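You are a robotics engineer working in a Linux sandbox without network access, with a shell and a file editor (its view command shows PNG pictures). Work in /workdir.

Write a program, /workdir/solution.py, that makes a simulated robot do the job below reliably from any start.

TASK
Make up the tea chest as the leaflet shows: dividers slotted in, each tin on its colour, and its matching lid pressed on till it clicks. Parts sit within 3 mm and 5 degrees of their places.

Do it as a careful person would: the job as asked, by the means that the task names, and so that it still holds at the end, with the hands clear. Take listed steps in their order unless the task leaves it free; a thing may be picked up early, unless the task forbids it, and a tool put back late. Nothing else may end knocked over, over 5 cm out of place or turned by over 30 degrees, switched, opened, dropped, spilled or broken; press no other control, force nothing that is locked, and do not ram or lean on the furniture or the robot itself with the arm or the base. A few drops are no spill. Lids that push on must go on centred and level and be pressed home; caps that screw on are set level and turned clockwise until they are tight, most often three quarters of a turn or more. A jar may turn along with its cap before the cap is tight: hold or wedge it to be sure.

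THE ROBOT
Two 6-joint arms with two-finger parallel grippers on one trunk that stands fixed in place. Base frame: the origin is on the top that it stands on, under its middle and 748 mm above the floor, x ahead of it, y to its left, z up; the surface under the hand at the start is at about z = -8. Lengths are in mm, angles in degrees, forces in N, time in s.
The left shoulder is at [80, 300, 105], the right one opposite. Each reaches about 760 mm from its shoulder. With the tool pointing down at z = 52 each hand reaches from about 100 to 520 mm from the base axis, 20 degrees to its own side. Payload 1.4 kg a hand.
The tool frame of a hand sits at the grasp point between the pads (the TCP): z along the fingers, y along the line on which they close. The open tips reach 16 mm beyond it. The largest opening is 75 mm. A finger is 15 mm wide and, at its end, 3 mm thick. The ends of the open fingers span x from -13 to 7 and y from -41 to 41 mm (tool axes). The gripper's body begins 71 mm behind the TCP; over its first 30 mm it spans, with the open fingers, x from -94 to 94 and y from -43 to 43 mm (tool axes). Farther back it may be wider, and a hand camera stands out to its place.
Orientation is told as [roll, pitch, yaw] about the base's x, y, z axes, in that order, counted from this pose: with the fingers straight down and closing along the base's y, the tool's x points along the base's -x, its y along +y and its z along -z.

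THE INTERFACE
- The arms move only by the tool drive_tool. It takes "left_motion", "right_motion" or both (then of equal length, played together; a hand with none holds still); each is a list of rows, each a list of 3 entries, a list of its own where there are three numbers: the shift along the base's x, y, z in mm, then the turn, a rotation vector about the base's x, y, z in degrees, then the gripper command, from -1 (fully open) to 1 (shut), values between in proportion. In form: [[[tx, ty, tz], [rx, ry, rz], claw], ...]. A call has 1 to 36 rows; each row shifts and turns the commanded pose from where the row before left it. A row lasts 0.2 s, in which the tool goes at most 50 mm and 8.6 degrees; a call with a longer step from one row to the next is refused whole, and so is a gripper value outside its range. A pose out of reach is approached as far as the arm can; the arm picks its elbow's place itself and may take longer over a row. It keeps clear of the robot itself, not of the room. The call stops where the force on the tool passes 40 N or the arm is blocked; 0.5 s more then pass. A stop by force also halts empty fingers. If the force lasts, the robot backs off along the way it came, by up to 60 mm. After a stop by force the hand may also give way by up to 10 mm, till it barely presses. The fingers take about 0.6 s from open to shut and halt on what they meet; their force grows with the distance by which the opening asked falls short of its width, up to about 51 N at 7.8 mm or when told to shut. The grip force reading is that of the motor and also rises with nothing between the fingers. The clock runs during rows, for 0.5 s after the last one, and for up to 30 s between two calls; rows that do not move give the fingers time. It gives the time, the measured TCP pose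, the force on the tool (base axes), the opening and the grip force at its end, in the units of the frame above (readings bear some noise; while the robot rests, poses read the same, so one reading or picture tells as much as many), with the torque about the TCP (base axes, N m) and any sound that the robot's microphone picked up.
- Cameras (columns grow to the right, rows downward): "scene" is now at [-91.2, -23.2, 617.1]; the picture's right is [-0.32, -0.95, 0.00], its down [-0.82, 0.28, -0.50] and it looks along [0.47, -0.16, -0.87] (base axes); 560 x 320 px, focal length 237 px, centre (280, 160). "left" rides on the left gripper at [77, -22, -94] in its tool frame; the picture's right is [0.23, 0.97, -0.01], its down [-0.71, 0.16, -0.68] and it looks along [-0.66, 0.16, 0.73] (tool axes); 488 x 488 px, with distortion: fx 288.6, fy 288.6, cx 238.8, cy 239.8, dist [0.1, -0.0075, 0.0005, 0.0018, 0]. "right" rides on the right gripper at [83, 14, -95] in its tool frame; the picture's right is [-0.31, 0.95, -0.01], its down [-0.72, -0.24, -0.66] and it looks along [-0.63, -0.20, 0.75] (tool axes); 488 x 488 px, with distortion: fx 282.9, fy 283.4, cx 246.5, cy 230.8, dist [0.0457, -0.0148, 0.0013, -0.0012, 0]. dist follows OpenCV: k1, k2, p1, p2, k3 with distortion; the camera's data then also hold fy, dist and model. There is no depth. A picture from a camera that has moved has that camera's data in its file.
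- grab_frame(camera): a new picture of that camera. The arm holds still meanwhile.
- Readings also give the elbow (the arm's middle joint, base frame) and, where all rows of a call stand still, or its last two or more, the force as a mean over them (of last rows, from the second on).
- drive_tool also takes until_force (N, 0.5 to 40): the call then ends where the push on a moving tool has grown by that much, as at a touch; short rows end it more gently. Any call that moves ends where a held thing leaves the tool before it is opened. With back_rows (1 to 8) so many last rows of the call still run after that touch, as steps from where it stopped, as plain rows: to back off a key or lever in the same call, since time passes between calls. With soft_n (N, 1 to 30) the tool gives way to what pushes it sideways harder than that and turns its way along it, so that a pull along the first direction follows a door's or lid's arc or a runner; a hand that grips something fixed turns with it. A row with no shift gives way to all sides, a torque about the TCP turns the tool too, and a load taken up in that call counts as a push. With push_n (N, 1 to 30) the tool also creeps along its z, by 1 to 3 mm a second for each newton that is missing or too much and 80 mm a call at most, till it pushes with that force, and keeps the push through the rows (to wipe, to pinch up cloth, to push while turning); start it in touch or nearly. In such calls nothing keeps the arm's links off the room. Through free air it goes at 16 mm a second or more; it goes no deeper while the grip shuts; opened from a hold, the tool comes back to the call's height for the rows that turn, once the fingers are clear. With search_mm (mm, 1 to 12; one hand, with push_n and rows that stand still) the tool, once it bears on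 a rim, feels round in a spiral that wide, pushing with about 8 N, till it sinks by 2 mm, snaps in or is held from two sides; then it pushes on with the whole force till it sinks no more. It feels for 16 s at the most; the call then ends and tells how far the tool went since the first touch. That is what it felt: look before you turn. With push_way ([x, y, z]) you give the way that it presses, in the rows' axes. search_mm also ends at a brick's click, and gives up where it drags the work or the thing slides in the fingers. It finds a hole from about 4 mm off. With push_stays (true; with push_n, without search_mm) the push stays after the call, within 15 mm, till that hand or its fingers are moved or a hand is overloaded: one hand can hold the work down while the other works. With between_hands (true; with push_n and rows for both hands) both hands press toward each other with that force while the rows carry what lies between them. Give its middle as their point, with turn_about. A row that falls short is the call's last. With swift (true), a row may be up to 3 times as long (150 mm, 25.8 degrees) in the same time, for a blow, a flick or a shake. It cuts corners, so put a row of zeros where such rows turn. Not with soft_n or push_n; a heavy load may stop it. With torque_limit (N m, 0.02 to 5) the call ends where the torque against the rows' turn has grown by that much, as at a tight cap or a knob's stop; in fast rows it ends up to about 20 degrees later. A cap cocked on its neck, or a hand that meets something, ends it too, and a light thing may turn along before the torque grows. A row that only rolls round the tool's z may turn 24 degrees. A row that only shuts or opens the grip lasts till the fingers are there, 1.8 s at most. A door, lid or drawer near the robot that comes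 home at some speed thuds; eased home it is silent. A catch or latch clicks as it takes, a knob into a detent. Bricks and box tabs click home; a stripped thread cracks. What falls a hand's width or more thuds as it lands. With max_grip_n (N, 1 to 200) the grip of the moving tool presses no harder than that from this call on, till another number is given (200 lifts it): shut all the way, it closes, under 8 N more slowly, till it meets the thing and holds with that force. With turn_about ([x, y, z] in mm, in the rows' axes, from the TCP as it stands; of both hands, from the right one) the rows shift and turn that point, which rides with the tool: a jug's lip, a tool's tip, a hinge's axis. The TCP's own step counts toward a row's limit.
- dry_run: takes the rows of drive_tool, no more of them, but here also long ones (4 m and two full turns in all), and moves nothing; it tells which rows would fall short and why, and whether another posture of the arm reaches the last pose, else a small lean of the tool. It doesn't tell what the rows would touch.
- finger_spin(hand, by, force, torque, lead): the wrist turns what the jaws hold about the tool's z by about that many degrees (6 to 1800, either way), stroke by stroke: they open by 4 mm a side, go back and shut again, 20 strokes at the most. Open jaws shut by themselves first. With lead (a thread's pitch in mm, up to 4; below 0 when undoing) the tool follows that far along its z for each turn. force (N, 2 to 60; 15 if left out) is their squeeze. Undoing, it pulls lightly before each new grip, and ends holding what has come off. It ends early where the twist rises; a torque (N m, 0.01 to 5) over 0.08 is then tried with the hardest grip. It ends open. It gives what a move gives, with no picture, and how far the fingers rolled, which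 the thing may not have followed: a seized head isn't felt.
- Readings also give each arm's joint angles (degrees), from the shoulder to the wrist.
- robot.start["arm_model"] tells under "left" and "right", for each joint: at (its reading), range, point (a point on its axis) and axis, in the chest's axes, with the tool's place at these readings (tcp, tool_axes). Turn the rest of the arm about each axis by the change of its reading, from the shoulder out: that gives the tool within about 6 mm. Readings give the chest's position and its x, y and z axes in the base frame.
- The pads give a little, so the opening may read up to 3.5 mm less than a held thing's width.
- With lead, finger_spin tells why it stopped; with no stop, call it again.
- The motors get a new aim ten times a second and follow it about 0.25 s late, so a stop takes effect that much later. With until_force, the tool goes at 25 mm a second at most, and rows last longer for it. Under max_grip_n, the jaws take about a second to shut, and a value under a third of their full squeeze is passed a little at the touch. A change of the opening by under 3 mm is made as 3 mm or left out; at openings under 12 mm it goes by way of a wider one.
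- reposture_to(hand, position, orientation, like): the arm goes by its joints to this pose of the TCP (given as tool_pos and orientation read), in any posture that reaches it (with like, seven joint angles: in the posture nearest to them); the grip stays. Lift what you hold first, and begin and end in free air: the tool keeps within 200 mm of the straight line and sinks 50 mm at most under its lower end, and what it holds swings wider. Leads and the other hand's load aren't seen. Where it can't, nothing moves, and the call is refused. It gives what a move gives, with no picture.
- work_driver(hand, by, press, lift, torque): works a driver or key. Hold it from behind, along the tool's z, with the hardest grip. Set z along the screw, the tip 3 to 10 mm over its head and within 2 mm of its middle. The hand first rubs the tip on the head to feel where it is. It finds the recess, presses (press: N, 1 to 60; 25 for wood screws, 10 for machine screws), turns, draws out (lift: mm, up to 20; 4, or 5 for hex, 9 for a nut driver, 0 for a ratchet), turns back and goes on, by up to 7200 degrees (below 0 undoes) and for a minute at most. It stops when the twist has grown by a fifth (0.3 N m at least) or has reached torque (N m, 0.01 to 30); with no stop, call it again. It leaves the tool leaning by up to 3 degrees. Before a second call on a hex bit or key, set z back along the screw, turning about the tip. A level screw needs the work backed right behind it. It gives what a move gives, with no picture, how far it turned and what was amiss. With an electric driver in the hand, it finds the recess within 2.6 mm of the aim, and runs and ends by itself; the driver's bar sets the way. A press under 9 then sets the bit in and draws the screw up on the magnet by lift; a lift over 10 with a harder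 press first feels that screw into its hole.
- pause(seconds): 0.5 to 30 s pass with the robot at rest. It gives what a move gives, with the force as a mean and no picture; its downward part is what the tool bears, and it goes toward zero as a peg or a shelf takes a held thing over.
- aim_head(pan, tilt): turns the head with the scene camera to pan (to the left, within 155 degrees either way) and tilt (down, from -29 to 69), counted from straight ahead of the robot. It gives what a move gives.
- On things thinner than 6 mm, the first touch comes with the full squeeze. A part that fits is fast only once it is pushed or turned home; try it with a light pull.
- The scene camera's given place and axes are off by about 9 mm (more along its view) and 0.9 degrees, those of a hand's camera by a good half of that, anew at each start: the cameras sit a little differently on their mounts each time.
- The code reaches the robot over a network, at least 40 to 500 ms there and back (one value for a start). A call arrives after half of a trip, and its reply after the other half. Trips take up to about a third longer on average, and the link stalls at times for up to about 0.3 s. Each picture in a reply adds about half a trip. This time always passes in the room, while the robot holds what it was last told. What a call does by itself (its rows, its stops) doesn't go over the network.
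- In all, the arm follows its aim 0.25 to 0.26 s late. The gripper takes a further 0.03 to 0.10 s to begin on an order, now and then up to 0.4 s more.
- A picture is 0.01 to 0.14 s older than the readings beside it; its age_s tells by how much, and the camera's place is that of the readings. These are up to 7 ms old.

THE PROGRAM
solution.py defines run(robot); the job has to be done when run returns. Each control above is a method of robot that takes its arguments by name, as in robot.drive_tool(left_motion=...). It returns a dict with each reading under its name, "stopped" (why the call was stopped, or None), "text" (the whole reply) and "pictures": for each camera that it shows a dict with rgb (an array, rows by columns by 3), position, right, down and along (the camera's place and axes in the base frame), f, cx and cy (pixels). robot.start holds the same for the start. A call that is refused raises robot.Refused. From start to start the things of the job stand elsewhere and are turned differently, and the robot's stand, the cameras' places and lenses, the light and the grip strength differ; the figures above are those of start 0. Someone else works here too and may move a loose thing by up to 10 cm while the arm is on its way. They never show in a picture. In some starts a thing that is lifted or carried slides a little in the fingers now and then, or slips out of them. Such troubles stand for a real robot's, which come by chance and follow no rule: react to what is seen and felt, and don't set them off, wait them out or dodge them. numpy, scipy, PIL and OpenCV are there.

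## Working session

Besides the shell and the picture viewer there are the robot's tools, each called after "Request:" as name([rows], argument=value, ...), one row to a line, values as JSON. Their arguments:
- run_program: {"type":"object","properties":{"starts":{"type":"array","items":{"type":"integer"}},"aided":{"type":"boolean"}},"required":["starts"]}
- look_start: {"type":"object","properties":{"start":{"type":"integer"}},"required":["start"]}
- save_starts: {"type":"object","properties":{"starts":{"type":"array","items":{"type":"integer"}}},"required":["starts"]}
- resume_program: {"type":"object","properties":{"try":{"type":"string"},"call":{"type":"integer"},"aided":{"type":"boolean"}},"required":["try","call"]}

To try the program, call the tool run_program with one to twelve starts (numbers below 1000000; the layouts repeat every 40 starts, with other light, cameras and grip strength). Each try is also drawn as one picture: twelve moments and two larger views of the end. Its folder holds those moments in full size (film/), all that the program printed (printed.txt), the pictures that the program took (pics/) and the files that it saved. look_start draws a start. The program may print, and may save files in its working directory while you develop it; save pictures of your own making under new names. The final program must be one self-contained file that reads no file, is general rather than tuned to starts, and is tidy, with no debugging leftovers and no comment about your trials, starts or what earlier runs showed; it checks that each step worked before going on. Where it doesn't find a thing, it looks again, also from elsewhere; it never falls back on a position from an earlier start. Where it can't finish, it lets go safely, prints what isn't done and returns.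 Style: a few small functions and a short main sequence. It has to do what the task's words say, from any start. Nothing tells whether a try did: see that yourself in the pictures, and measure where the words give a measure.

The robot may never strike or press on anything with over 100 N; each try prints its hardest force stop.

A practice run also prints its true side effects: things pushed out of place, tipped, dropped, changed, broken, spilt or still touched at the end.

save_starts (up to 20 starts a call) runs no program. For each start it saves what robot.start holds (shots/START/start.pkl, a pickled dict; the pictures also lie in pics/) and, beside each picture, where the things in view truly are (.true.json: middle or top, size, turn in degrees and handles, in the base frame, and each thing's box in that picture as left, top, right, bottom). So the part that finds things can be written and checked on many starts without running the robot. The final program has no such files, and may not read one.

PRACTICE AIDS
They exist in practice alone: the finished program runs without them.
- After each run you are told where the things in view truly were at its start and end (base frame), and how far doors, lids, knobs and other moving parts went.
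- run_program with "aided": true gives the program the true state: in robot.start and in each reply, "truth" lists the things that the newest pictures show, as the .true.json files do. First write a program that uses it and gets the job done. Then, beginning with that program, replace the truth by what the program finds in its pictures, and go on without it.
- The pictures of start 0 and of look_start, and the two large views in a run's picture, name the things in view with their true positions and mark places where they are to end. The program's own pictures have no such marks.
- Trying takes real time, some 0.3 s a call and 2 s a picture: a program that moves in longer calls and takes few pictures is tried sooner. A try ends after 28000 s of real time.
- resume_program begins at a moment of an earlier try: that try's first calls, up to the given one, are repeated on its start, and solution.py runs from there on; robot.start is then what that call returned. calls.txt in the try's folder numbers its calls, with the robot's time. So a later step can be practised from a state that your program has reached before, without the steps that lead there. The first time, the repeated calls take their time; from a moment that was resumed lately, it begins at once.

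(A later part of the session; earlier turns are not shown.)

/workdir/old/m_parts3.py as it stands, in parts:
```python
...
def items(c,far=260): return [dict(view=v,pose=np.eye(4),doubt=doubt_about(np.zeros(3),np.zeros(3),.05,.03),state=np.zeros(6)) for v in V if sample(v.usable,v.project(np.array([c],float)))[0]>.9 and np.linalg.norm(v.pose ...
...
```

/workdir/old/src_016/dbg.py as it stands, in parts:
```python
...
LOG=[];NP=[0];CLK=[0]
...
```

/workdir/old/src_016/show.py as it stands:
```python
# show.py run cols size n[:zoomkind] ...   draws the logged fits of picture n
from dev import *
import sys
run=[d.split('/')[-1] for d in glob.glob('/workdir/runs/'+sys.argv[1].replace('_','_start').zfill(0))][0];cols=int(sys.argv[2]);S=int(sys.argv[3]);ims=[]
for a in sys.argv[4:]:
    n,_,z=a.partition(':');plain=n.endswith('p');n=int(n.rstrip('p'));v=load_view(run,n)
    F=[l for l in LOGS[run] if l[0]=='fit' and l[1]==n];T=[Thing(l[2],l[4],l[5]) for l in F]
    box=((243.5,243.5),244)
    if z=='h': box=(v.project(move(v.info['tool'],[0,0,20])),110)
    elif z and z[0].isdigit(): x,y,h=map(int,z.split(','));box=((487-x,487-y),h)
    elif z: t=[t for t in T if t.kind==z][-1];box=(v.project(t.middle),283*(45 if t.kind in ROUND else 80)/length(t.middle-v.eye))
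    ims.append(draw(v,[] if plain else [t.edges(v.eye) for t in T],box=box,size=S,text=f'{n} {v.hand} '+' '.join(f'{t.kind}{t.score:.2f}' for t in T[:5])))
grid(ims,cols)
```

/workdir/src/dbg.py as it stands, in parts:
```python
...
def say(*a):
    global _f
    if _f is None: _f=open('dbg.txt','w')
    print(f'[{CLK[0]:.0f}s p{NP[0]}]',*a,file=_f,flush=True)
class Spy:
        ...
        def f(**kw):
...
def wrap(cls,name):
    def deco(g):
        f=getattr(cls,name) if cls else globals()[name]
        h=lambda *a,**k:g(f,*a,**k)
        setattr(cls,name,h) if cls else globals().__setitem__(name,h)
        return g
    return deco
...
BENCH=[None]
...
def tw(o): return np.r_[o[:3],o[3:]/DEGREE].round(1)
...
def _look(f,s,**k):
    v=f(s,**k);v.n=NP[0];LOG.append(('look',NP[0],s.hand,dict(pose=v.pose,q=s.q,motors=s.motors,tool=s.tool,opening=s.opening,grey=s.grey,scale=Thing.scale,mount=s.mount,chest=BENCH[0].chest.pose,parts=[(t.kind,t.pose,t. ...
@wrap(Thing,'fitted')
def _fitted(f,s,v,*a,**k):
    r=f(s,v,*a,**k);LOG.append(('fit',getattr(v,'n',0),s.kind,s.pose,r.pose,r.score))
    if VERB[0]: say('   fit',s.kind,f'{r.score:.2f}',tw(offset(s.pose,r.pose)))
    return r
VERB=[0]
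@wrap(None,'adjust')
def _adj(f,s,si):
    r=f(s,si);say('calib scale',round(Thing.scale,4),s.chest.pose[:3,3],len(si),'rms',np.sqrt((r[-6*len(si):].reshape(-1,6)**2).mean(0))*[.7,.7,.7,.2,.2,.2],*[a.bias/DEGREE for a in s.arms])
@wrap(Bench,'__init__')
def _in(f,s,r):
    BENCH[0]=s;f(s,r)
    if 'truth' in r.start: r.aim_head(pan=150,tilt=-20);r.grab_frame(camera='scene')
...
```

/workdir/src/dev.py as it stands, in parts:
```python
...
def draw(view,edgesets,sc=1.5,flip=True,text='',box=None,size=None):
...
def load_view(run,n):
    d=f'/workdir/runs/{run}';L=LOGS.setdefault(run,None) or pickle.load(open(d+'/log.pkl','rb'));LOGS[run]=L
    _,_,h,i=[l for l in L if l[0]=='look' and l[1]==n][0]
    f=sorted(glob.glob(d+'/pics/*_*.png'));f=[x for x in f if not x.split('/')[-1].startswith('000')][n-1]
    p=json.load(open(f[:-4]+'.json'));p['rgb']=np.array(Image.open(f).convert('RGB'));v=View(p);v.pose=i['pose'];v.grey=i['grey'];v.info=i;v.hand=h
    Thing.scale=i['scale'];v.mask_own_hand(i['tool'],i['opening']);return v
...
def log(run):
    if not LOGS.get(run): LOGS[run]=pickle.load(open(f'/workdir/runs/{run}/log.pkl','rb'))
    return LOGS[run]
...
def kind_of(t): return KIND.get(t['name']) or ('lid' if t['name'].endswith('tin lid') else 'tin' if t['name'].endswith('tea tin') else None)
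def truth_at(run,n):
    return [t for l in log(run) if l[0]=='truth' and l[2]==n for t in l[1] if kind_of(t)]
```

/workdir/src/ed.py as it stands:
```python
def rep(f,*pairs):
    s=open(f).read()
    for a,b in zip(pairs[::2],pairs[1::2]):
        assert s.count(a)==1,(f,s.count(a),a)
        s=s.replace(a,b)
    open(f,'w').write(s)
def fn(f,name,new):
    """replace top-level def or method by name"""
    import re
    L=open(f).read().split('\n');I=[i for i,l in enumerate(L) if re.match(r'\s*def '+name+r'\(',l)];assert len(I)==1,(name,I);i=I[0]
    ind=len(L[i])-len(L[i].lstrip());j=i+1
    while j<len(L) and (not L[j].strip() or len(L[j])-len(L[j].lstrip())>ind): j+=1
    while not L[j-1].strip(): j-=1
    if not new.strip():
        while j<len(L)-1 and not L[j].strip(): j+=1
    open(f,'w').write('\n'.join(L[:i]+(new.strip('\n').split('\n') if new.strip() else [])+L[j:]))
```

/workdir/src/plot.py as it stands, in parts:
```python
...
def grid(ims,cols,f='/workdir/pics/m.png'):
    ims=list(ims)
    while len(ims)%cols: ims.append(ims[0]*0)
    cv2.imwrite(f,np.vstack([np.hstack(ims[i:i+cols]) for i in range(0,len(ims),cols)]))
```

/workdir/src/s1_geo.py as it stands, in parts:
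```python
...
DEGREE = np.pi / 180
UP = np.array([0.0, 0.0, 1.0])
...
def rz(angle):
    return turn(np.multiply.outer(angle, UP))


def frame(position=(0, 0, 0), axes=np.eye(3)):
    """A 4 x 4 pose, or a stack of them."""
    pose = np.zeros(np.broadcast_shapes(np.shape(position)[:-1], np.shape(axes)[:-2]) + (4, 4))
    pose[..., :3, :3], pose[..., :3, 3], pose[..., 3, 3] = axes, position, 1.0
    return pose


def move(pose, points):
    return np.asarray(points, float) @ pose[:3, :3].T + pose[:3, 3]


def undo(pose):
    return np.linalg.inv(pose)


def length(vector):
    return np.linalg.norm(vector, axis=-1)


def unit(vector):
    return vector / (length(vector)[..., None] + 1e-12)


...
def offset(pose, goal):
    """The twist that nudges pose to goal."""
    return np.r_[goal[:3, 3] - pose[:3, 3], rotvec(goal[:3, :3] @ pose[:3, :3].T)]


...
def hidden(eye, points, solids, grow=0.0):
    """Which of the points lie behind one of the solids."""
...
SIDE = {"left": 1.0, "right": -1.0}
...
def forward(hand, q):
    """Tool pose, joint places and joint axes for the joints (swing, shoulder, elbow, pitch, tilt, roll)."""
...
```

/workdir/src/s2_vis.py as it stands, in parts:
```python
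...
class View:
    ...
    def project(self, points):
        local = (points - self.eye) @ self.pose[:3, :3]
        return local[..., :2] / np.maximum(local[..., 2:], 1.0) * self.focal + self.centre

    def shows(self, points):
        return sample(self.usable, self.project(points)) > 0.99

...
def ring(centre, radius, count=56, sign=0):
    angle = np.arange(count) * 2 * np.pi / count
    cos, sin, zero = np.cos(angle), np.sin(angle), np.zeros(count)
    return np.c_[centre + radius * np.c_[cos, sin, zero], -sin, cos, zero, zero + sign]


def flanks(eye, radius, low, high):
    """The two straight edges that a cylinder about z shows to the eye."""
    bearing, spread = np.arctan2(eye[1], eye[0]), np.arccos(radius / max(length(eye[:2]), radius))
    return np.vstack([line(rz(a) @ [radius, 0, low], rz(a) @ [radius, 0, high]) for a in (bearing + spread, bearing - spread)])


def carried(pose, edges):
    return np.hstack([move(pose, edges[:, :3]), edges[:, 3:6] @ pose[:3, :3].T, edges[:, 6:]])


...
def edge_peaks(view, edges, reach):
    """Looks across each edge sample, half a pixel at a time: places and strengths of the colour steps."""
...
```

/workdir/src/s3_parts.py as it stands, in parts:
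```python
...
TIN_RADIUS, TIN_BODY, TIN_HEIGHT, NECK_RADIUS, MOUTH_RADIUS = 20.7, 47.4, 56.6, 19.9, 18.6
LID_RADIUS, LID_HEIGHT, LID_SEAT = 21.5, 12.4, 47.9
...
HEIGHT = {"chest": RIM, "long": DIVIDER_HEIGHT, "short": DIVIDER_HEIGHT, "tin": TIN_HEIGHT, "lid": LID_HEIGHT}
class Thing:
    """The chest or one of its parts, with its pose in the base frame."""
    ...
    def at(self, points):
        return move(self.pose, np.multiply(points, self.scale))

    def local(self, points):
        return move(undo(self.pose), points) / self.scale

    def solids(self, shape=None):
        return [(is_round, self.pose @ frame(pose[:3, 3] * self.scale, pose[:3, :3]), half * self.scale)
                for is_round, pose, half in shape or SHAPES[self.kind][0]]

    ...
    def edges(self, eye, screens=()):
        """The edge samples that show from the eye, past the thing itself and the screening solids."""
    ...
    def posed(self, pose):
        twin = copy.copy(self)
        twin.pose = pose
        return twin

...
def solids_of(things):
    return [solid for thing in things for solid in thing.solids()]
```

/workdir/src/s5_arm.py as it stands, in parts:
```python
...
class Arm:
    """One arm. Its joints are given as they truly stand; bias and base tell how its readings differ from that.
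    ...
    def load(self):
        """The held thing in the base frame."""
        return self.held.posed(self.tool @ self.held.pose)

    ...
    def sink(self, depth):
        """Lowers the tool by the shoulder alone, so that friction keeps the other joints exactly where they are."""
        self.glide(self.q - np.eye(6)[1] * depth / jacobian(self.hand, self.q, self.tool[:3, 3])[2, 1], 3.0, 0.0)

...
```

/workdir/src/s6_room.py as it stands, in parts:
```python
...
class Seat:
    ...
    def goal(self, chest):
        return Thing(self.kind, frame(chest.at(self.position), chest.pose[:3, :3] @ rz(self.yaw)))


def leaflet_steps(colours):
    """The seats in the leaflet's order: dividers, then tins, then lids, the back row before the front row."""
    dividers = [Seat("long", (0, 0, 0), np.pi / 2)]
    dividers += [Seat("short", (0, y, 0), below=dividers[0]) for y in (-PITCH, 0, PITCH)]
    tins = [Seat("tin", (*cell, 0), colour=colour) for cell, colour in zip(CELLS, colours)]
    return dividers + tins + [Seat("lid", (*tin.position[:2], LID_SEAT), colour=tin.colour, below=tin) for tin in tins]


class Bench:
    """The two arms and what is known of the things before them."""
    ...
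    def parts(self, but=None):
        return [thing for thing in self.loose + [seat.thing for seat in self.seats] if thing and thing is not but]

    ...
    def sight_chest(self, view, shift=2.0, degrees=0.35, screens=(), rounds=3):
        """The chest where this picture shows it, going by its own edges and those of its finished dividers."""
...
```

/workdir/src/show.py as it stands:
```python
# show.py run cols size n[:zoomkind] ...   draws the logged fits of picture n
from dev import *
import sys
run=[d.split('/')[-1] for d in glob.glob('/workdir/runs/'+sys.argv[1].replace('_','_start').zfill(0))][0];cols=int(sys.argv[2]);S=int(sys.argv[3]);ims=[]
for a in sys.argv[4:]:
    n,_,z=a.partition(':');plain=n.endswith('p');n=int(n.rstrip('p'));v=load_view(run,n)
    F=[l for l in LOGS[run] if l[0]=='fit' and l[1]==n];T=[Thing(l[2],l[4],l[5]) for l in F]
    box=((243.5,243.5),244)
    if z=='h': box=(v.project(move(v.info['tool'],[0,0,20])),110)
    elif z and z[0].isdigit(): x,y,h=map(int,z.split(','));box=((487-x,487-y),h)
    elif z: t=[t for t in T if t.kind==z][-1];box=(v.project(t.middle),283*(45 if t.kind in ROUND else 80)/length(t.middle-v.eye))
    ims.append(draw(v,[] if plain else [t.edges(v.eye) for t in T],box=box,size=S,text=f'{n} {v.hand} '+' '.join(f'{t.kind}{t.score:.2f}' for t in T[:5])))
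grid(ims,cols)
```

View /workdir/pics/m.png

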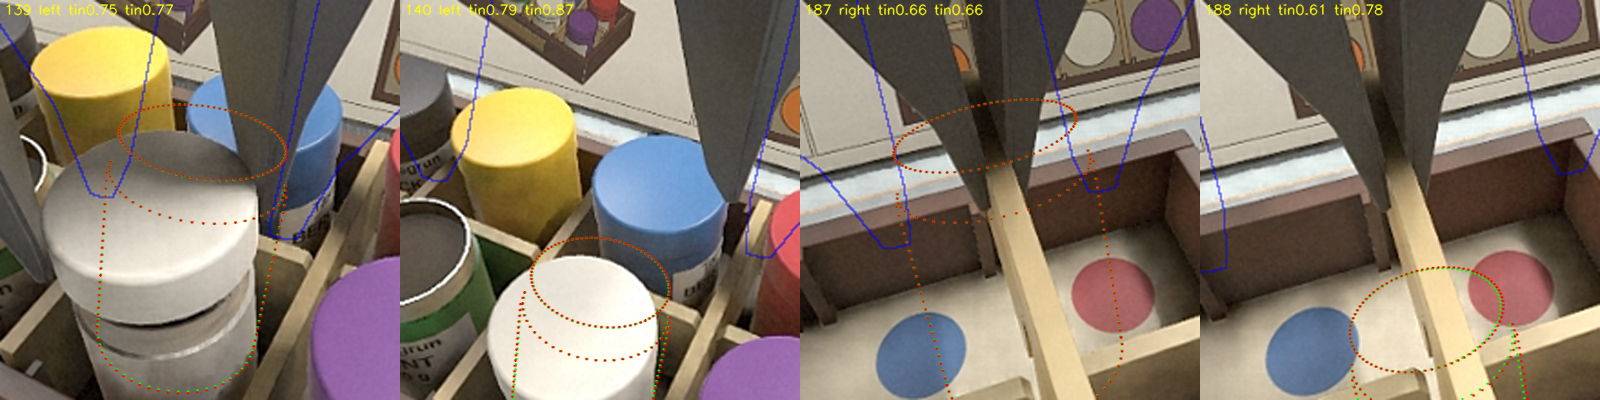

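```bash
cd /workdir/src; export OMP_NUM_THREADS=1; ls ../runs/017_start3/pics | grep png | wc -l; cat > /tmp/e.py <<'EOF'
from ed import *
rep('dev.py',"sorted(glob.glob(d+'/pics/*_*.png'))","sorted(glob.glob(d+'/pics/*_*.png'),key=lambda x:int(x.split('/')[-1].split('_')[0]))")
rep('dbg.py',"VERB=[0]\n","""VERB=[0]
@wrap(Bench,'sight_chest')
def _sc(f,s,v,*a,**k):
    r=f(s,v,*a,**k);LOG.append(('fit',getattr(v,'n',0),'chest',s.chest.pose,r.pose,r.score))
    if VERB[0]: say('   fit chest',f'{r.score:.2f}',tw(offset(s.chest.pose,r.pose)))
    return r
""","LOG.append(('fit',getattr(v,'n',0),s.kind,s.pose,r.pose,r.score))","W=getattr(v,'pose0',v.pose)@undo(v.pose);LOG.append(('fit',getattr(v,'n',0),s.kind,W@s.pose,W@r.pose,r.score))","v.n=NP[0];","v.n=NP[0];v.pose0=v.pose;",
"nloose=len(BENCH[0].loose)","nloose=len(BENCH[0].loose),held=s.held and (s.held.kind,s.held.pose),seats=[(x.thing and x.thing.pose,x.done) for x in BENCH[0].seats]")
EOF
PYTHONPATH=. python /tmp/e.py
cat > replay.py <<'EOF'
from dev import *
from s8_job import *
def bench_at(run,n):
    v=load_view(run,n);i=v.info;b=Bench.__new__(Bench);b.chest=Thing('chest',i['chest']);b.seats=leaflet_steps([0,4,2,7,5,6,3,1])
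    P=[Thing(*p[:3]) for p in i['parts']]
    for p,x in zip(P,i['parts']): p.sure=True;p.readings=np.r_[x[3],1]
    b.loose=P[:i['nloose']];b.places=np.zeros((1,3));b.interest=np.zeros(1)
    for p in P[i['nloose']:]:
        s=min((s for s in b.seats if s.kind==p.kind),key=lambda s:length(s.goal(b.chest).middle-p.middle));s.thing=p;s.done=True
    b.arms=[]
    for h in SIDE:
        L=[l for l in log(run) if l[0]=='look' and l[2]==h];j=min(L[7:] or L,key=lambda l:abs(l[1]-n))[3]
        a=Arm.__new__(Arm);a.hand=h;a.motors=j['motors'];a.bias=j['q']-j['motors'];a.base=j['tool']@undo(forward(h,j['q'])[0]);a.mount=j['mount'];a.opening=j['opening'];a.dead_ends=[];a.held=None;b.arms.append(a)
        if h==v.hand: b.busy=a
    return b,v
def fits(run,n): return [Thing(l[2],l[4],l[5]) for l in log(run) if l[0]=='fit' and l[1]==n]
EOF
cat > t2.py <<'EOF'
from replay import *
ims=[]
for n in (139,140,187,188):
    b,v=bench_at('017_start3',n);F=fits('017_start3',n);held=F[:1] if v.info['opening']<50 else []
    c=b.sight_chest(v,screens=solids_of(held));M=c.pose@undo(b.chest.pose)
    if not held: F=[t.posed(M@t.pose) for t in F]
    o=offset(b.chest.pose,c.pose);print(n,c.score,o[:3],o[3:]/DEGREE,[c.local(t.pose[:3,3]) for t in F])
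    ims.append(draw(v,[F[-1].edges(v.eye),np.vstack([c.edges(v.eye)]+[s.thing.posed(M@s.thing.pose).edges(v.eye,c.solids()) for s in b.seats[:4]])],box=((243.5,243.5),244),size=750,text=str(n)))
grid(ims,2)
EOF
python t2.py
```

```text
362
139 0.7583182794153146 [-0.62  0.54  0.91] [-0.41 -0.69  0.  ] [array([28.27, 28.25,  4.3 ]), array([27.7 , 28.67,  4.49])]
140 0.769615513162829 [-1.75 -0.27  0.96] [-0.36 -0.64 -0.16] [array([25.82, 28.63,  0.01]), array([24.14, 29.86,  1.18])]
187 0.7658491890574743 [-0.64 -0.   -0.34] [-0.13 -0.03 -0.17] [array([-27.94, -85.16,   4.4 ]), array([-28.18, -85.38,   4.45])]
188 0.7827711313308524 [-0.71  0.53 -0.55] [-0.1   0.04 -0.14] [array([-30.31, -88.07,   0.01]), array([-31.71, -89.86,   1.66])]
```

View /workdir/pics/m.png

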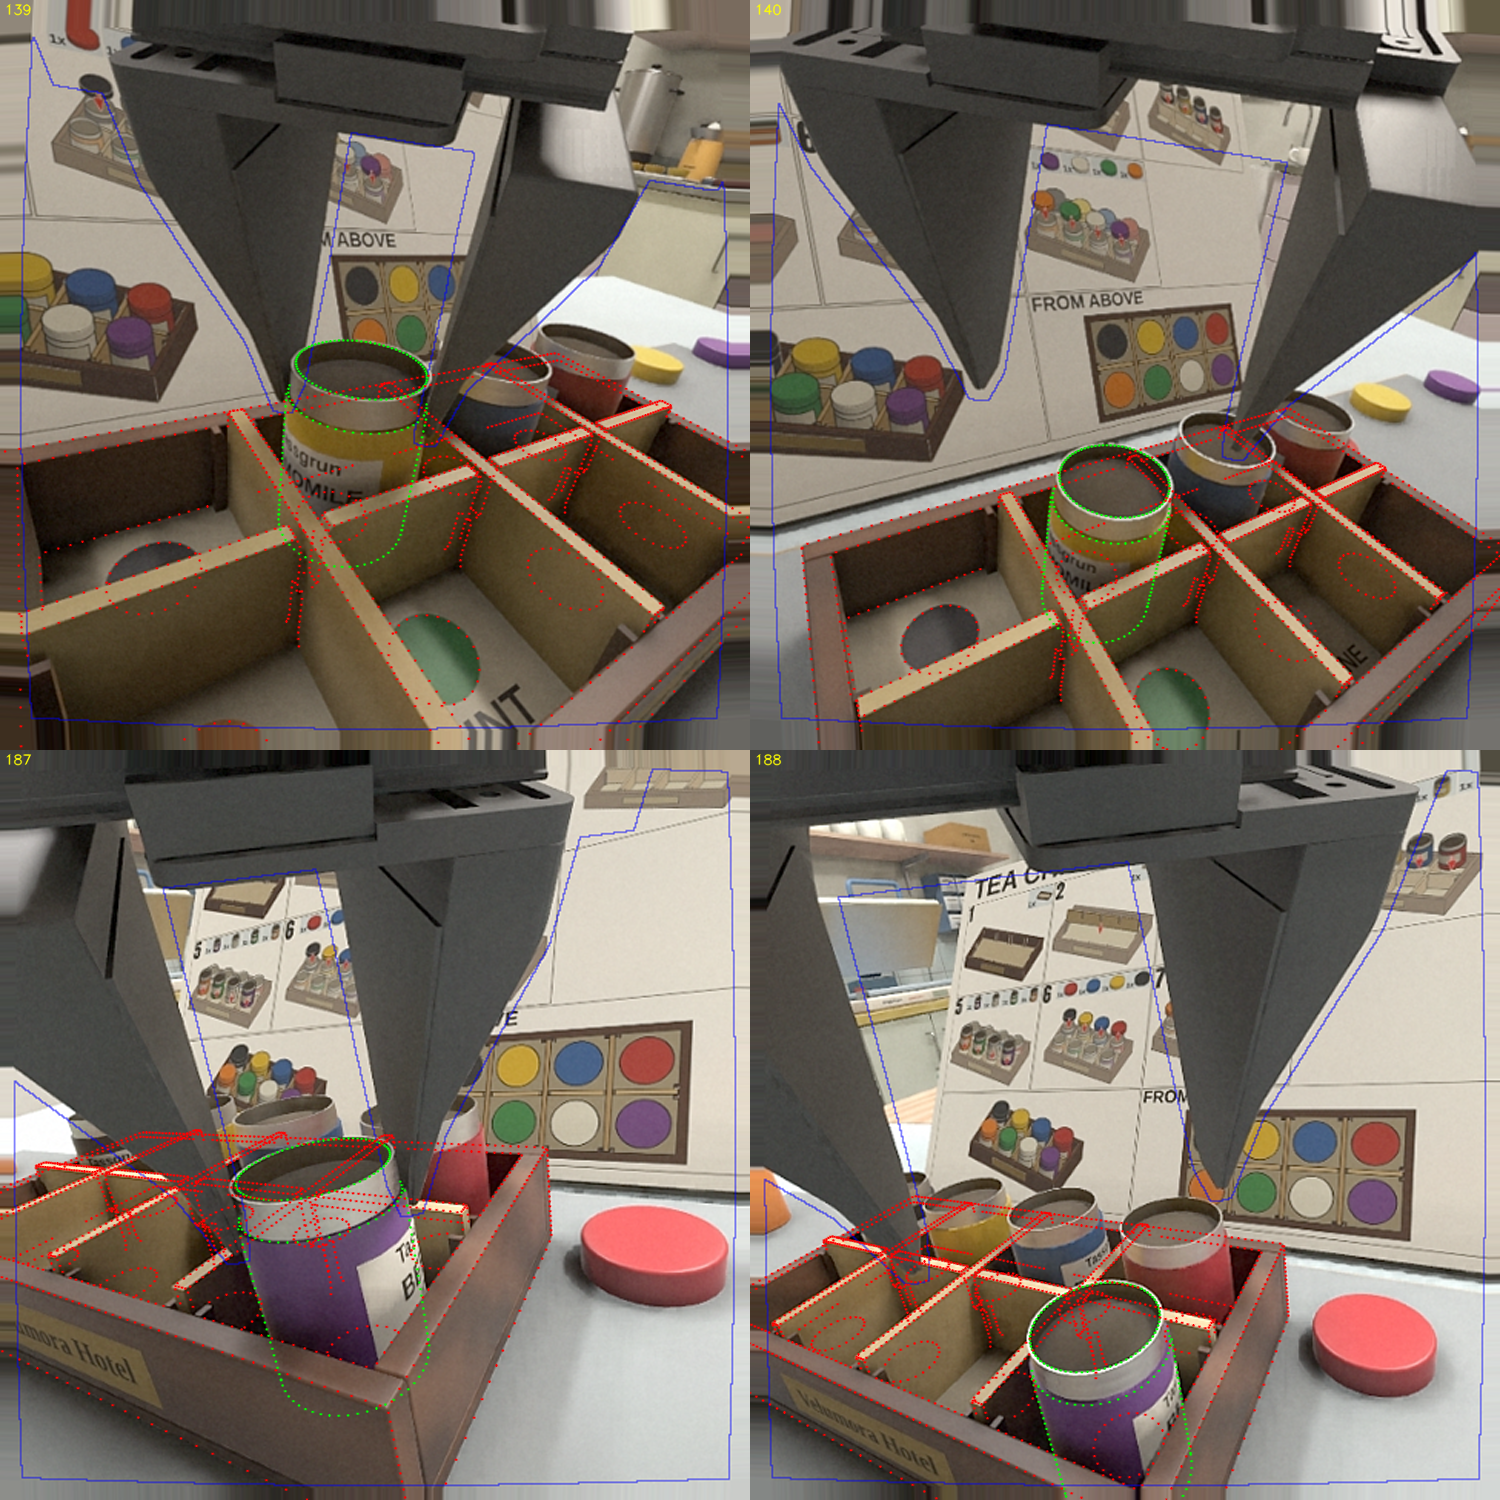

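```bash
cd /workdir/src; export OMP_NUM_THREADS=1; cat > t_insp.py <<'EOF'
from replay import *
from multiprocessing import Pool
def true_chest(run,n,b):
    for m in range(n,0,-1):
        D=[t['centre'] for t in truth_at(run,m) if 'divider' in t['name']]
        if len(D)>=3: break
    C=[t for l in log(run) if l[0]=='truth' and l[2]<=n for t in l[1] if t['name']=='tea chest']
    L=[t for t in truth_at(run,m) if t['name']=='long divider']
    c=np.array((C[-1] if C else L[0])['centre']);return frame(c,b.chest.pose[:3,:3]),bool(C)
def one(run):
    out=[]
    for l in log(run):
        if l[0]=='inspect' and l[2][-3:] in('tin','lid'):
            n=l[1];b,v=bench_at(run,n);col,kind=l[2].split();t=[t for t in truth_at(run,n) if t['name'].startswith(col) and kind_of(t)==kind]
            c=b.sight_chest(v)
            if not t or c.score<.6 or t[0]['tilt']>1: continue
            v.pose=b.chest.pose@undo(c.pose)@v.pose;C,ok=true_chest(run,n,b);p=move(undo(C),t[0]['centre'])/Thing.scale
            seat=[s for s in b.seats if s.name==l[2]][0];v.rgb=np.float16(v.rgb)
            out.append(dict(run=run,n=n,kind=kind,name=l[2],true=p[:2],view=v,bench=b,seat=seat,scale=Thing.scale,err=l[4],cs=c.score,ok=ok,size=t[0]['size'],z=np.array(t[0]['foot_top_z'])-C[2,3]))
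    return out
if __name__=='__main__':
    with Pool(2) as p: R=sum(p.map(one,[f'017_start{s}' for s in (1,2,3,4,5,6,7,8)]),[])
    pickle.dump(R,open('/tmp/I.pkl','wb'))
    for k in('tin','lid'):
        X=[r for r in R if r['kind']==k];E=np.array([r['true']-r['seat'].position[:2] for r in X]);M=np.array([r['err'] for r in X])
        print(k,len(X),np.mean([r['ok'] for r in X]),'true err',E.mean(0),E.std(0),'meas-true',np.median(M[:,:2]-E,0),(M[:,:2]-E).std(0),np.mean([np.array(r['size'])/r['scale'] for r in X],0),np.mean([r['z']/r['scale'] for r in X],0),np.percentile([r['cs'] for r in X],[0,10,50]))
EOF
time python t_insp.py
cat > t2.py <<'EOF'
from replay import *
R=pickle.load(open('/tmp/I.pkl','rb'));ims=[]
for k in ('tin','lid'):
  X=[r for r in R if r['kind']==k]
  for r in X[3::len(X)//4][:4]:
    v=r['view'];v.rgb=np.float32(v.rgb);Thing.scale=r['scale'];b=r['bench'];t=Thing(k,frame(b.chest.at([*r['true'],r['seat'].position[2]])))
    ims.append(draw(v,[t.edges(v.eye)[::2]],box=(v.project(t.at([0,0,HEIGHT[k]-8])),283*28/length(t.at([0,0,HEIGHT[k]])-v.eye)),size=400,text=r['run'][-1]+' '+str(r['n'])))
grid(ims,4)
EOF
python t2.py
```

```text
tin 106 1.0 true err [ 0.57 -0.21] [1.4  1.31] meas-true [-0.63 -0.01] [1.1  1.04] [41.6  41.6  56.97] [-13.35  43.24] [0.62 0.67 0.74]
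lid 204 1.0 true err [-1.26 -0.06] [3.21 1.61] meas-true [0.42 0.07] [0.96 0.49] [44.52 44.52 12.07] [35.21 47.31] [0.63 0.68 0.78]
real	0m32.236s
user	0m34.049s
sys	0m5.260s
```

View /workdir/pics/m.png

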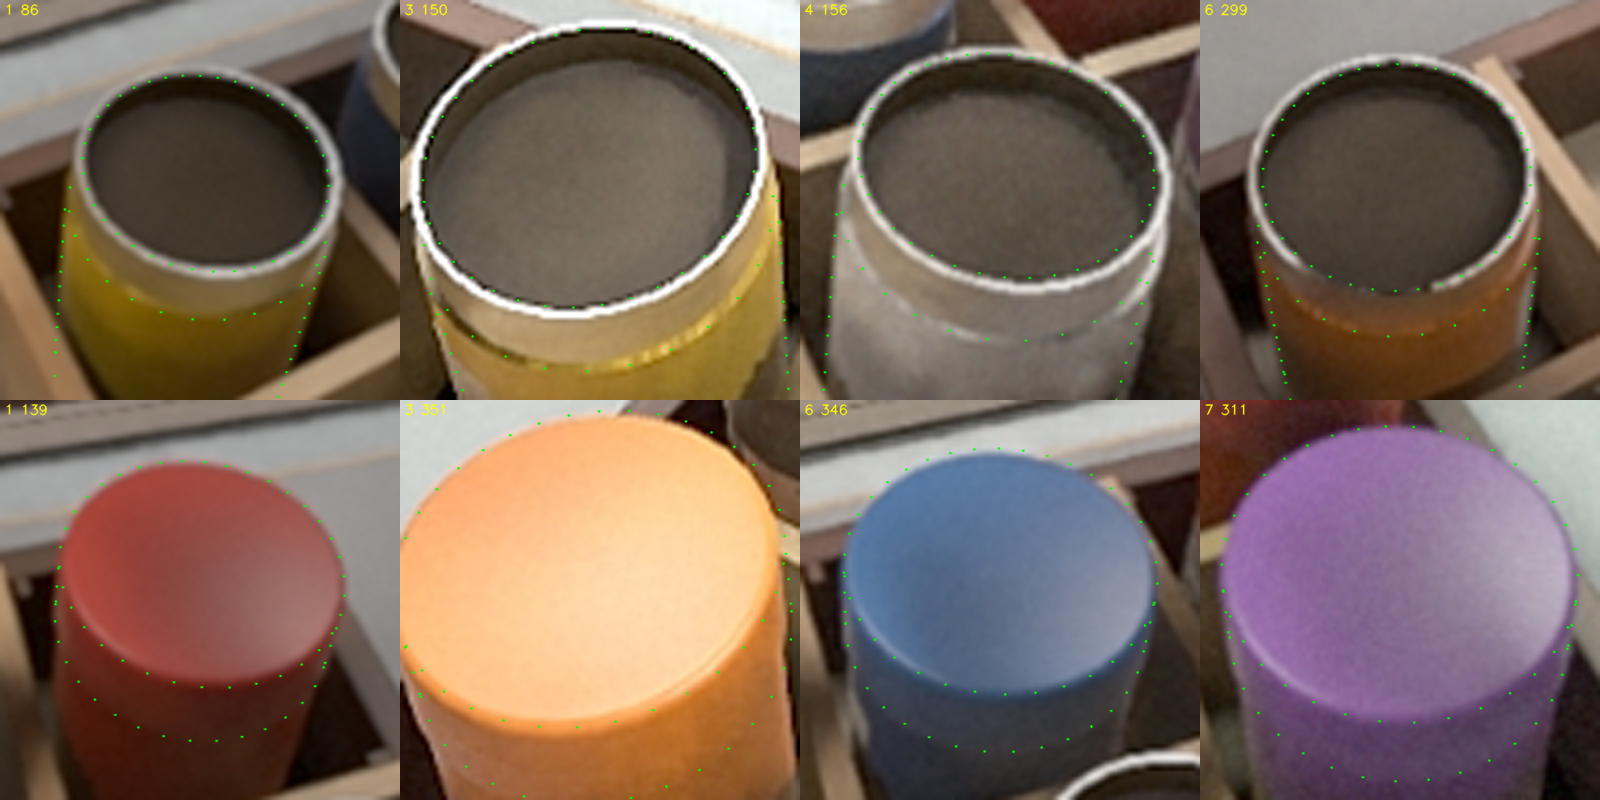

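```bash
cd /workdir/src; export OMP_NUM_THREADS=1; cat > t2.py <<'EOF'
from replay import *
R=pickle.load(open('/tmp/I.pkl','rb'));from collections import defaultdict
G=defaultdict(list);seen=set()
for r in R:
    key=(r['run'],r['name'],tuple(r['true']))
    if key in seen: continue
    seen.add(key)
    v=r['view'];Thing.scale=r['scale'];b=r['bench'];k=r['kind'];t=Thing('tin',frame(b.chest.at([*r['true'],0])));le=t.local(v.eye);t.pose[:3,:3]=rz(np.arctan2(le[1],le[0]));le=t.local(v.eye)
    scr=solids_of([b.chest]+[p for p in b.parts() if length((p.middle-t.middle)[:2])>20])
    def arcs(nm,e): c=e[:,0]/length(e[:,:2]);return {nm+' near':e[c>.8],nm+' far':e[c<-.8],nm+' sideL':e[(abs(c)<.25)&(e[:,1]>0)],nm+' sideR':e[(abs(c)<.25)&(e[:,1]<0)]}
    def fl(nm,*a):
        e=flanks(le,*a);h=len(e)//2;e[h:,3:6]*=-1;return {nm+'L':e[:h],nm+'R':e[h:]}
    if k=='tin': g={**arcs('mouth',ring(TIN_HEIGHT*UP,MOUTH_RADIUS,80,1)),'shoulder':arcs('s',ring(TIN_BODY*UP,NECK_RADIUS+.3))['s near'],**fl('body',TIN_RADIUS,36,46),**fl('neck',NECK_RADIUS,50,56)}
    else: g={**arcs('lidtop',ring(60.3*UP,LID_RADIUS,80)),**fl('lid',LID_RADIUS,49,59),**fl('lbody',TIN_RADIUS,36,46)}
    for nm,e in g.items():
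        e=carried(t.pose,np.c_[e[:,:3]*t.scale,e[:,3:]]);e=e[~hidden(v.eye,e[:,:3],scr,.5)&v.shows(e[:,:3])]
        if len(e)<3: continue
        p,s,_=edge_peaks(v,e,3);i=s.argmax(1);G[nm].append((np.median(p[np.arange(len(e)),i])*((e[:,:3].mean(0)-v.eye)@v.pose[:3,2])/v.focal[0],int(r['run'][-1])))
for nm,x in G.items(): x=np.array(x);print(f'{nm:14}',len(x),np.percentile(x[:,0],[25,50,75]),np.array([np.median(x[x[:,1]==s,0]) for s in range(1,9)]))
EOF
python t2.py 2>/dev/null
```

```text
mouth near     102 [-0.53 -0.14  0.21] [-0.54 -0.51  0.1  -0.09  0.23  0.41 -0.57 -0.13]
mouth far      102 [-0.2   0.09  0.35] [ 0.2   0.09  0.3   0.07 -0.34 -0.17  0.54 -0.08]
mouth sideL    102 [-0.37  0.17  0.51] [ 0.26 -0.53  0.5   0.63  0.25  0.   -0.42 -0.28]
mouth sideR    102 [-0.34  0.01  0.46] [-0.49  0.44  0.02 -0.37 -0.26  0.14  0.57 -0.05]
shoulder       102 [-1.04 -0.69 -0.47] [-1.28 -0.75 -0.66 -0.99 -0.57 -0.47 -0.51 -0.77]
bodyL          102 [-0.18  0.33  0.73] [ 0.65 -0.49  0.34  0.69  0.7   0.36 -0.25  0.39]
bodyR          102 [-0.13  0.3   0.67] [ 0.07  0.6   0.05 -0.13  0.13  0.62  0.62  0.7 ]
neckL          102 [-1.15 -0.77 -0.39] [-1.07 -0.77 -0.76 -0.5  -1.07 -1.16 -0.05 -0.38]
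neckR          102 [-1.16 -0.86 -0.35] [-0.5  -0.63 -0.91 -0.54 -0.89 -1.17 -0.8  -1.27]
lidtop near    104 [-0.75 -0.32  0.08] [-0.24 -0.64 -0.42 -1.11 -0.32 -0.27 -0.18  0.05]
lidtop far     105 [-0.4  -0.09  0.29] [-0.19  0.05  0.2   0.02  0.11 -0.4   0.41 -0.32]
lidtop sideL   105 [-0.57 -0.2   0.37] [ 0.23  0.13 -0.36  0.1   0.17 -0.45 -0.27  0.07]
lidtop sideR   105 [-0.32  0.06  0.33] [-0.06 -0.24  0.25 -0.24 -0.25  0.13  0.38 -0.01]
lidL           105 [-0.51 -0.16  0.36] [-0.47  0.09 -0.3   0.44  0.4  -0.68 -0.19  0.01]
lidR           104 [-0.3   0.11  0.5 ] [ 0.11 -0.04  0.32  0.07 -0.6   0.3  -0.08 -0.05]
lbodyL         104 [0.1  0.53 1.01] [ 0.71  0.64 -0.05  0.63  1.02  0.54 -0.06  1.01]
lbodyR         104 [0.18 0.62 0.94] [0.62 0.26 0.75 0.41 0.63 0.84 0.26 0.63]
```

```bash
cd /workdir/src; export OMP_NUM_THREADS=1; cat > t2.py <<'EOF'
from t_insp import *
R=pickle.load(open('/tmp/I.pkl','rb'));O=[]
for r in R:
    if r['kind']!='tin': continue
    run,n=r['run'],r['n'];b,v=bench_at(run,n-1);C,_=true_chest(run,n,b);t=[t for t in truth_at(run,n-1) if t['name'].startswith(r['name'].split()[0]) and kind_of(t)=='tin']
    if not t: continue
    p=move(undo(C),t[0]['centre'])/Thing.scale;ax=b.chest.pose[:3,:3].T@v.info['tool'][:3,:3];y=unit(ax[:2,1]);M=np.array([[y[1],-y[0]],y])
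    O.append(np.r_[int(run[-1]),n,v.hand=='left',np.arccos(-ax[2,2])/DEGREE,M@(p[:2]-r['seat'].position[:2]),p[2]-15.3,t[0]['tilt'],M@(r['true']-p[:2])])
O=np.array(O);print('run n left slant | held err fwd,side,z tilt | release shift')
print(O.mean(0),O.std(0))
for s in range(1,9):
  for h in (0,1):
    X=O[(O[:,0]==s)&(O[:,2]==h)]
    if len(X): print(s,h,len(X),X[:,3:].mean(0).round(1),X[:,4:].std(0).round(1))
print(O[length(O[:,-2:])>1.8].round(1))
EOF
python t2.py 2>/dev/null
```

```text
run n left slant | held err fwd,side,z tilt | release shift
[  4.37 139.01   0.69  13.61   1.13  -0.06   1.91   0.95  -0.36   0.01] [ 2.15 54.92  0.46  6.86  1.54  0.98  1.19  0.59  0.8   0.69]
1 1 9 [ 9.3 -0.1  0.2  2.2  0.9 -0.1  0.4] [1.3 0.7 0.7 0.6 0.9 1.2]
2 1 13 [13.8  1.  -0.8  1.9  0.9 -0.4  0.4] [1.2 0.9 1.2 0.5 0.7 0.5]
3 0 19 [10.9  1.2 -0.1  2.1  1.5 -0.6 -0.1] [1.4 1.2 1.3 0.5 0.8 0.6]
3 1 4 [17.9  0.3  0.2  2.4  1.2  0.  -0.4] [1.1 1.2 1.6 0.4 0.7 0.6]
4 0 2 [11.4  2.   1.   1.2  0.5  0.   0. ] [1.1 0.2 0.5 0.5 0.  0. ]
4 1 13 [17.4  1.5  0.7  2.   0.5 -0.3 -0.3] [1.7 0.6 1.5 0.5 1.2 0.6]
5 0 10 [14.5  1.2 -0.4  2.4  0.7 -0.8 -0. ] [1.6 1.1 1.1 0.6 0.6 0.3]
5 1 3 [20.4 -0.  -0.   1.7  1.7 -0.7 -0.3] [1.8 0.8 0.8 0.5 0.5 0.3]
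6 1 9 [11.3  1.5  0.4  1.   1.  -0.1  0.1] [1.5 0.5 1.1 0.  0.7 0.6]
7 1 12 [17.   0.8 -0.4  2.1  0.7 -0.3 -0.2] [1.5 0.7 0.8 0.5 0.6 0.7]
8 0 2 [10.5  2.5  1.2  1.8  1.  -0.3 -0.4] [1.1 0.2 0.  0.  0.3 0.4]
8 1 10 [11.8  1.9 -0.3  1.3  0.8 -0.1  0.3] [1.1 0.6 0.9 0.4 0.3 0.6]
[[  1.   60.    1.   12.4   0.7   0.3   2.9   0.   -0.6   2.2]
 [  1.   68.    1.   12.2  -2.4  -0.3   0.9   2.    1.5   2.8]
 [  2.   85.    1.   16.4   0.4  -2.1   5.2   1.   -1.5   1.4]
 [  3.  188.    0.   27.1  -1.6   0.6   4.4   2.   -2.   -1. ]
 [  4.  114.    1.   17.    1.8  -0.    0.7   1.    2.8   0.6]
 [  4.  180.    1.   10.3   4.6   1.9   1.7   1.   -2.1  -0.8]
 [  7.   86.    1.   11.3  -1.3  -0.2   2.8   0.   -1.8  -0.8]]
```

```bash
cd /workdir/runs; cat > ../tools/ev.sh <<'EOF'
#!/bin/bash
# ev.sh RUN_START from to [all]  : events between pictures
f=/workdir/runs/${1/_/_start}/dbg.txt
if [ -z "$4" ]; then P="PLAN|INSPECT|SETBACK|heard|stopped"; else P="$4"; fi
awk -v a=$2 -v b=$3 '{n=$2;gsub(/[p\]]/,"",n); if(n+0>=a&&n+0<=b)print}' $f | grep -E "$P" | sed -E 's/ calls.*//; s/^\[[0-9]+s /[/; s/ +/ /g; s/\. / /g; s/\.\]/]/g; s/ via None.*//; s/\(the readings.*//' | cut -c1-140 | uniq
EOF
chmod +x ../tools/ev.sh; for s in 0 9; do n=$(grep -m1 "chest does not show" 017_start$s/dbg.txt | sed -E 's/.* p([0-9]+)\].*/\1/'); echo first $n; ../tools/ev.sh 017_$s $((n-45)) $n | tail -16; done
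```

```text
first 367
[p347] INSPECT purple lid [ 5.77 2.37 -1.15] ln1.6 s0.86 clicked
[p347] PLAN purple lid purple lid [ 436 -288 62] ln2 s0.86 right tilt 12 x 0
[p350] SETBACK it does not sit well in the fingers
[p351] INSPECT purple lid [ 3.64 1.69 -1.69] ln1.1 s0.87 clicked
[p351] PLAN purple lid purple lid [ 434 -289 61] ln1 s0.87 right tilt 12 x 0
[p354] SETBACK it does not sit well in the fingers
[p355] INSPECT purple lid [ 2.34 1.04 -0 ] ln0.0 s0.62 clicked
[p355] PLAN purple lid purple lid [ 433 -290 63] ln0 s0.62 right tilt 12 x 0
[p358] SETBACK it does not sit well in the fingers
[p359] INSPECT purple lid [ 2.73 1.33 -1.33] ln1.7 s0.83 clicked
[p359] PLAN purple lid purple lid [ 433 -290 61] ln2 s0.83 right tilt 12 x 0
[p362] SETBACK it does not sit well in the fingers
[p363] INSPECT purple lid [ 2.46 1.51 -2.46] ln1.4 s0.87 clicked
[p363] PLAN purple lid purple lid [ 433 -290 60] ln1 s0.87 right tilt 12 x 0
[p367] SETBACK the chest does not show
[p367] PLAN purple lid purple lid [ 191 -576 -2] ln0 s0.61 right tilt 12 x 0
first 496
[p452] SETBACK it has not been found
[p460] SETBACK it has not been found
[p468] SETBACK it has not been found
[p476] SETBACK it has not been found
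[p484] SETBACK it has not been found
[p492] SETBACK it has not been found
[p492] PLAN black lid black lid [ 324 -559 11] ln17 s0.69 right tilt 22 x 0
[p496] SETBACK the chest does not show
[p496] PLAN black lid black lid [298 130 17] ln0 s0.68 m1.2 right tilt 22 x 0
```

```bash
cd /workdir/src; export OMP_NUM_THREADS=1; ../tools/ev.sh 017_0 0 346 "SETBACK|heard" | cut -d' ' -f2- | uniq -c | head -30; ../tools/ev.sh 017_9 0 300 | cut -c1-110| head -50;  python show.py 017_0 4 400 300p 347 366 367
```

```text
      1 SETBACK stopped in row 10 (right hand): the held thing left the tool; the commanded pose is now the measured one
      1 SETBACK from close by, it is not the part that is wanted
      1 SETBACK stopped in row 6 (right hand): the held thing left the tool; the commanded pose is now the measured one
      1 SETBACK it is not in its seat
     14 SETBACK it has not been found
      1 call 1130 drive_tool ['heard: snap']
      1 call 1184 drive_tool ['heard: snap']
      1 call 1218 drive_tool ['heard: snap']
      1 call 1252 drive_tool ['heard: snap']
      2 SETBACK it is no longer where it was
      1 SETBACK it does not sit well in the fingers
      1 call 1329 drive_tool ['heard: snap']
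[p22] PLAN long divider long [ 329 -160 30] ln1 s0.78 right tilt -7 x -30
[p28] INSPECT long divider [ 0.05 0.03 -0 ] ln0.0 s0.73 
[p28] PLAN short divider short [ 314 -313 30] ln0 s0.82 right tilt 12 x -23
[p34] INSPECT short divider [-0.25 -0.01 -0.57] ln0.5 s0.88 
[p34] PLAN short divider short [ 280 -171 30] ln0 s0.79 right tilt 12 x -23
[p40] INSPECT short divider [-0.24 0.12 -0.69] ln0.6 s0.89 
[p40] PLAN short divider short [246 -30 30] ln0 s0.78 right tilt 12 x -23
[p46] INSPECT short divider [ 3.66 -0.59 14.55] ln10.5 s0.76 
[p46] PLAN short divider short [437 -73 51] ln11 s0.76 right tilt 22 x -23
[p53] INSPECT short divider [-1.53 1.07 -1.16] ln5.5 s0.41 
[p53] PLAN short divider short [431 -72 35] ln6 s0.41 right tilt 12 x -23
[p55] SETBACK it is no longer where it was
[p63] SETBACK it has not been found
[p71] SETBACK it has not been found
[p79] SETBACK it has not been found
[p87] SETBACK it has not been found
[p95] SETBACK it has not been found
[p103] SETBACK it has not been found
[p111] SETBACK it has not been found
[p119] SETBACK it has not been found
[p127] SETBACK it has not been found
[p135] SETBACK it has not been found
[p143] SETBACK it has not been found
[p151] SETBACK it has not been found
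[p159] SETBACK it has not been found
[p167] SETBACK it has not been found
[p175] SETBACK it has not been found
[p183] SETBACK it has not been found
[p191] SETBACK it has not been found
[p191] SETBACK no grip leads to the seat
[p191] PLAN blue tin blue tin [302 20 39] ln0 s0.83 right tilt 17 x 0
[p199] INSPECT blue tin [-1.38 -0.02 1.74] ln0.5 s0.80 
[p199] PLAN blue tin blue tin [ 482 -154 48] ln0 s0.80 right tilt 17 x 0
[p207] INSPECT blue tin [-0.47 -0.02 1.81] ln0.0 s0.78 
[p207] PLAN yellow tin yellow tin [334 296 21] ln89 s0.78 left tilt 45 x 0
[p214] SETBACK it does not sit well in the fingers
[p214] PLAN yellow tin yellow tin [ 150 -107 29] ln0 s0.61 right tilt 17 x 0
[p215] SETBACK from close by, it is not the part that is wanted
[p215] PLAN yellow tin yellow tin [ 150 -104 30] ln1 s0.86 right tilt 17 x 0
[p223] INSPECT yellow tin [-1.16 -0.6 1.86] ln0.8 s0.88 
[p223] PLAN yellow tin yellow tin [468 -96 48] ln1 s0.88 right tilt 17 x 0
[p231] INSPECT yellow tin [ 2.61 -0.25 2.28] ln0.5 s0.85 
[p231] PLAN yellow tin yellow tin [472 -95 49] ln1 s0.85 right tilt 17 x 0
[p238] INSPECT yellow tin [-2.5 -0.59 1.94] ln0.3 s0.87 
[p238] PLAN yellow tin yellow tin [467 -96 48] ln0 s0.87 m1.2 right tilt 17 x 0
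[p245] INSPECT yellow tin [-0.57 0.19 2.2 ] ln0.2 s0.87 
[p245] PLAN black tin black tin [276 199 42] ln0 s0.81 left tilt 27 x 0
[p249] SETBACK it does not sit well in the fingers
[p249] PLAN black tin black tin [363 311 29] ln0 s0.62 left tilt 27 x 0
[p256] INSPECT black tin [-2.72 1.75 0.01] ln0.0 s0.74 
```

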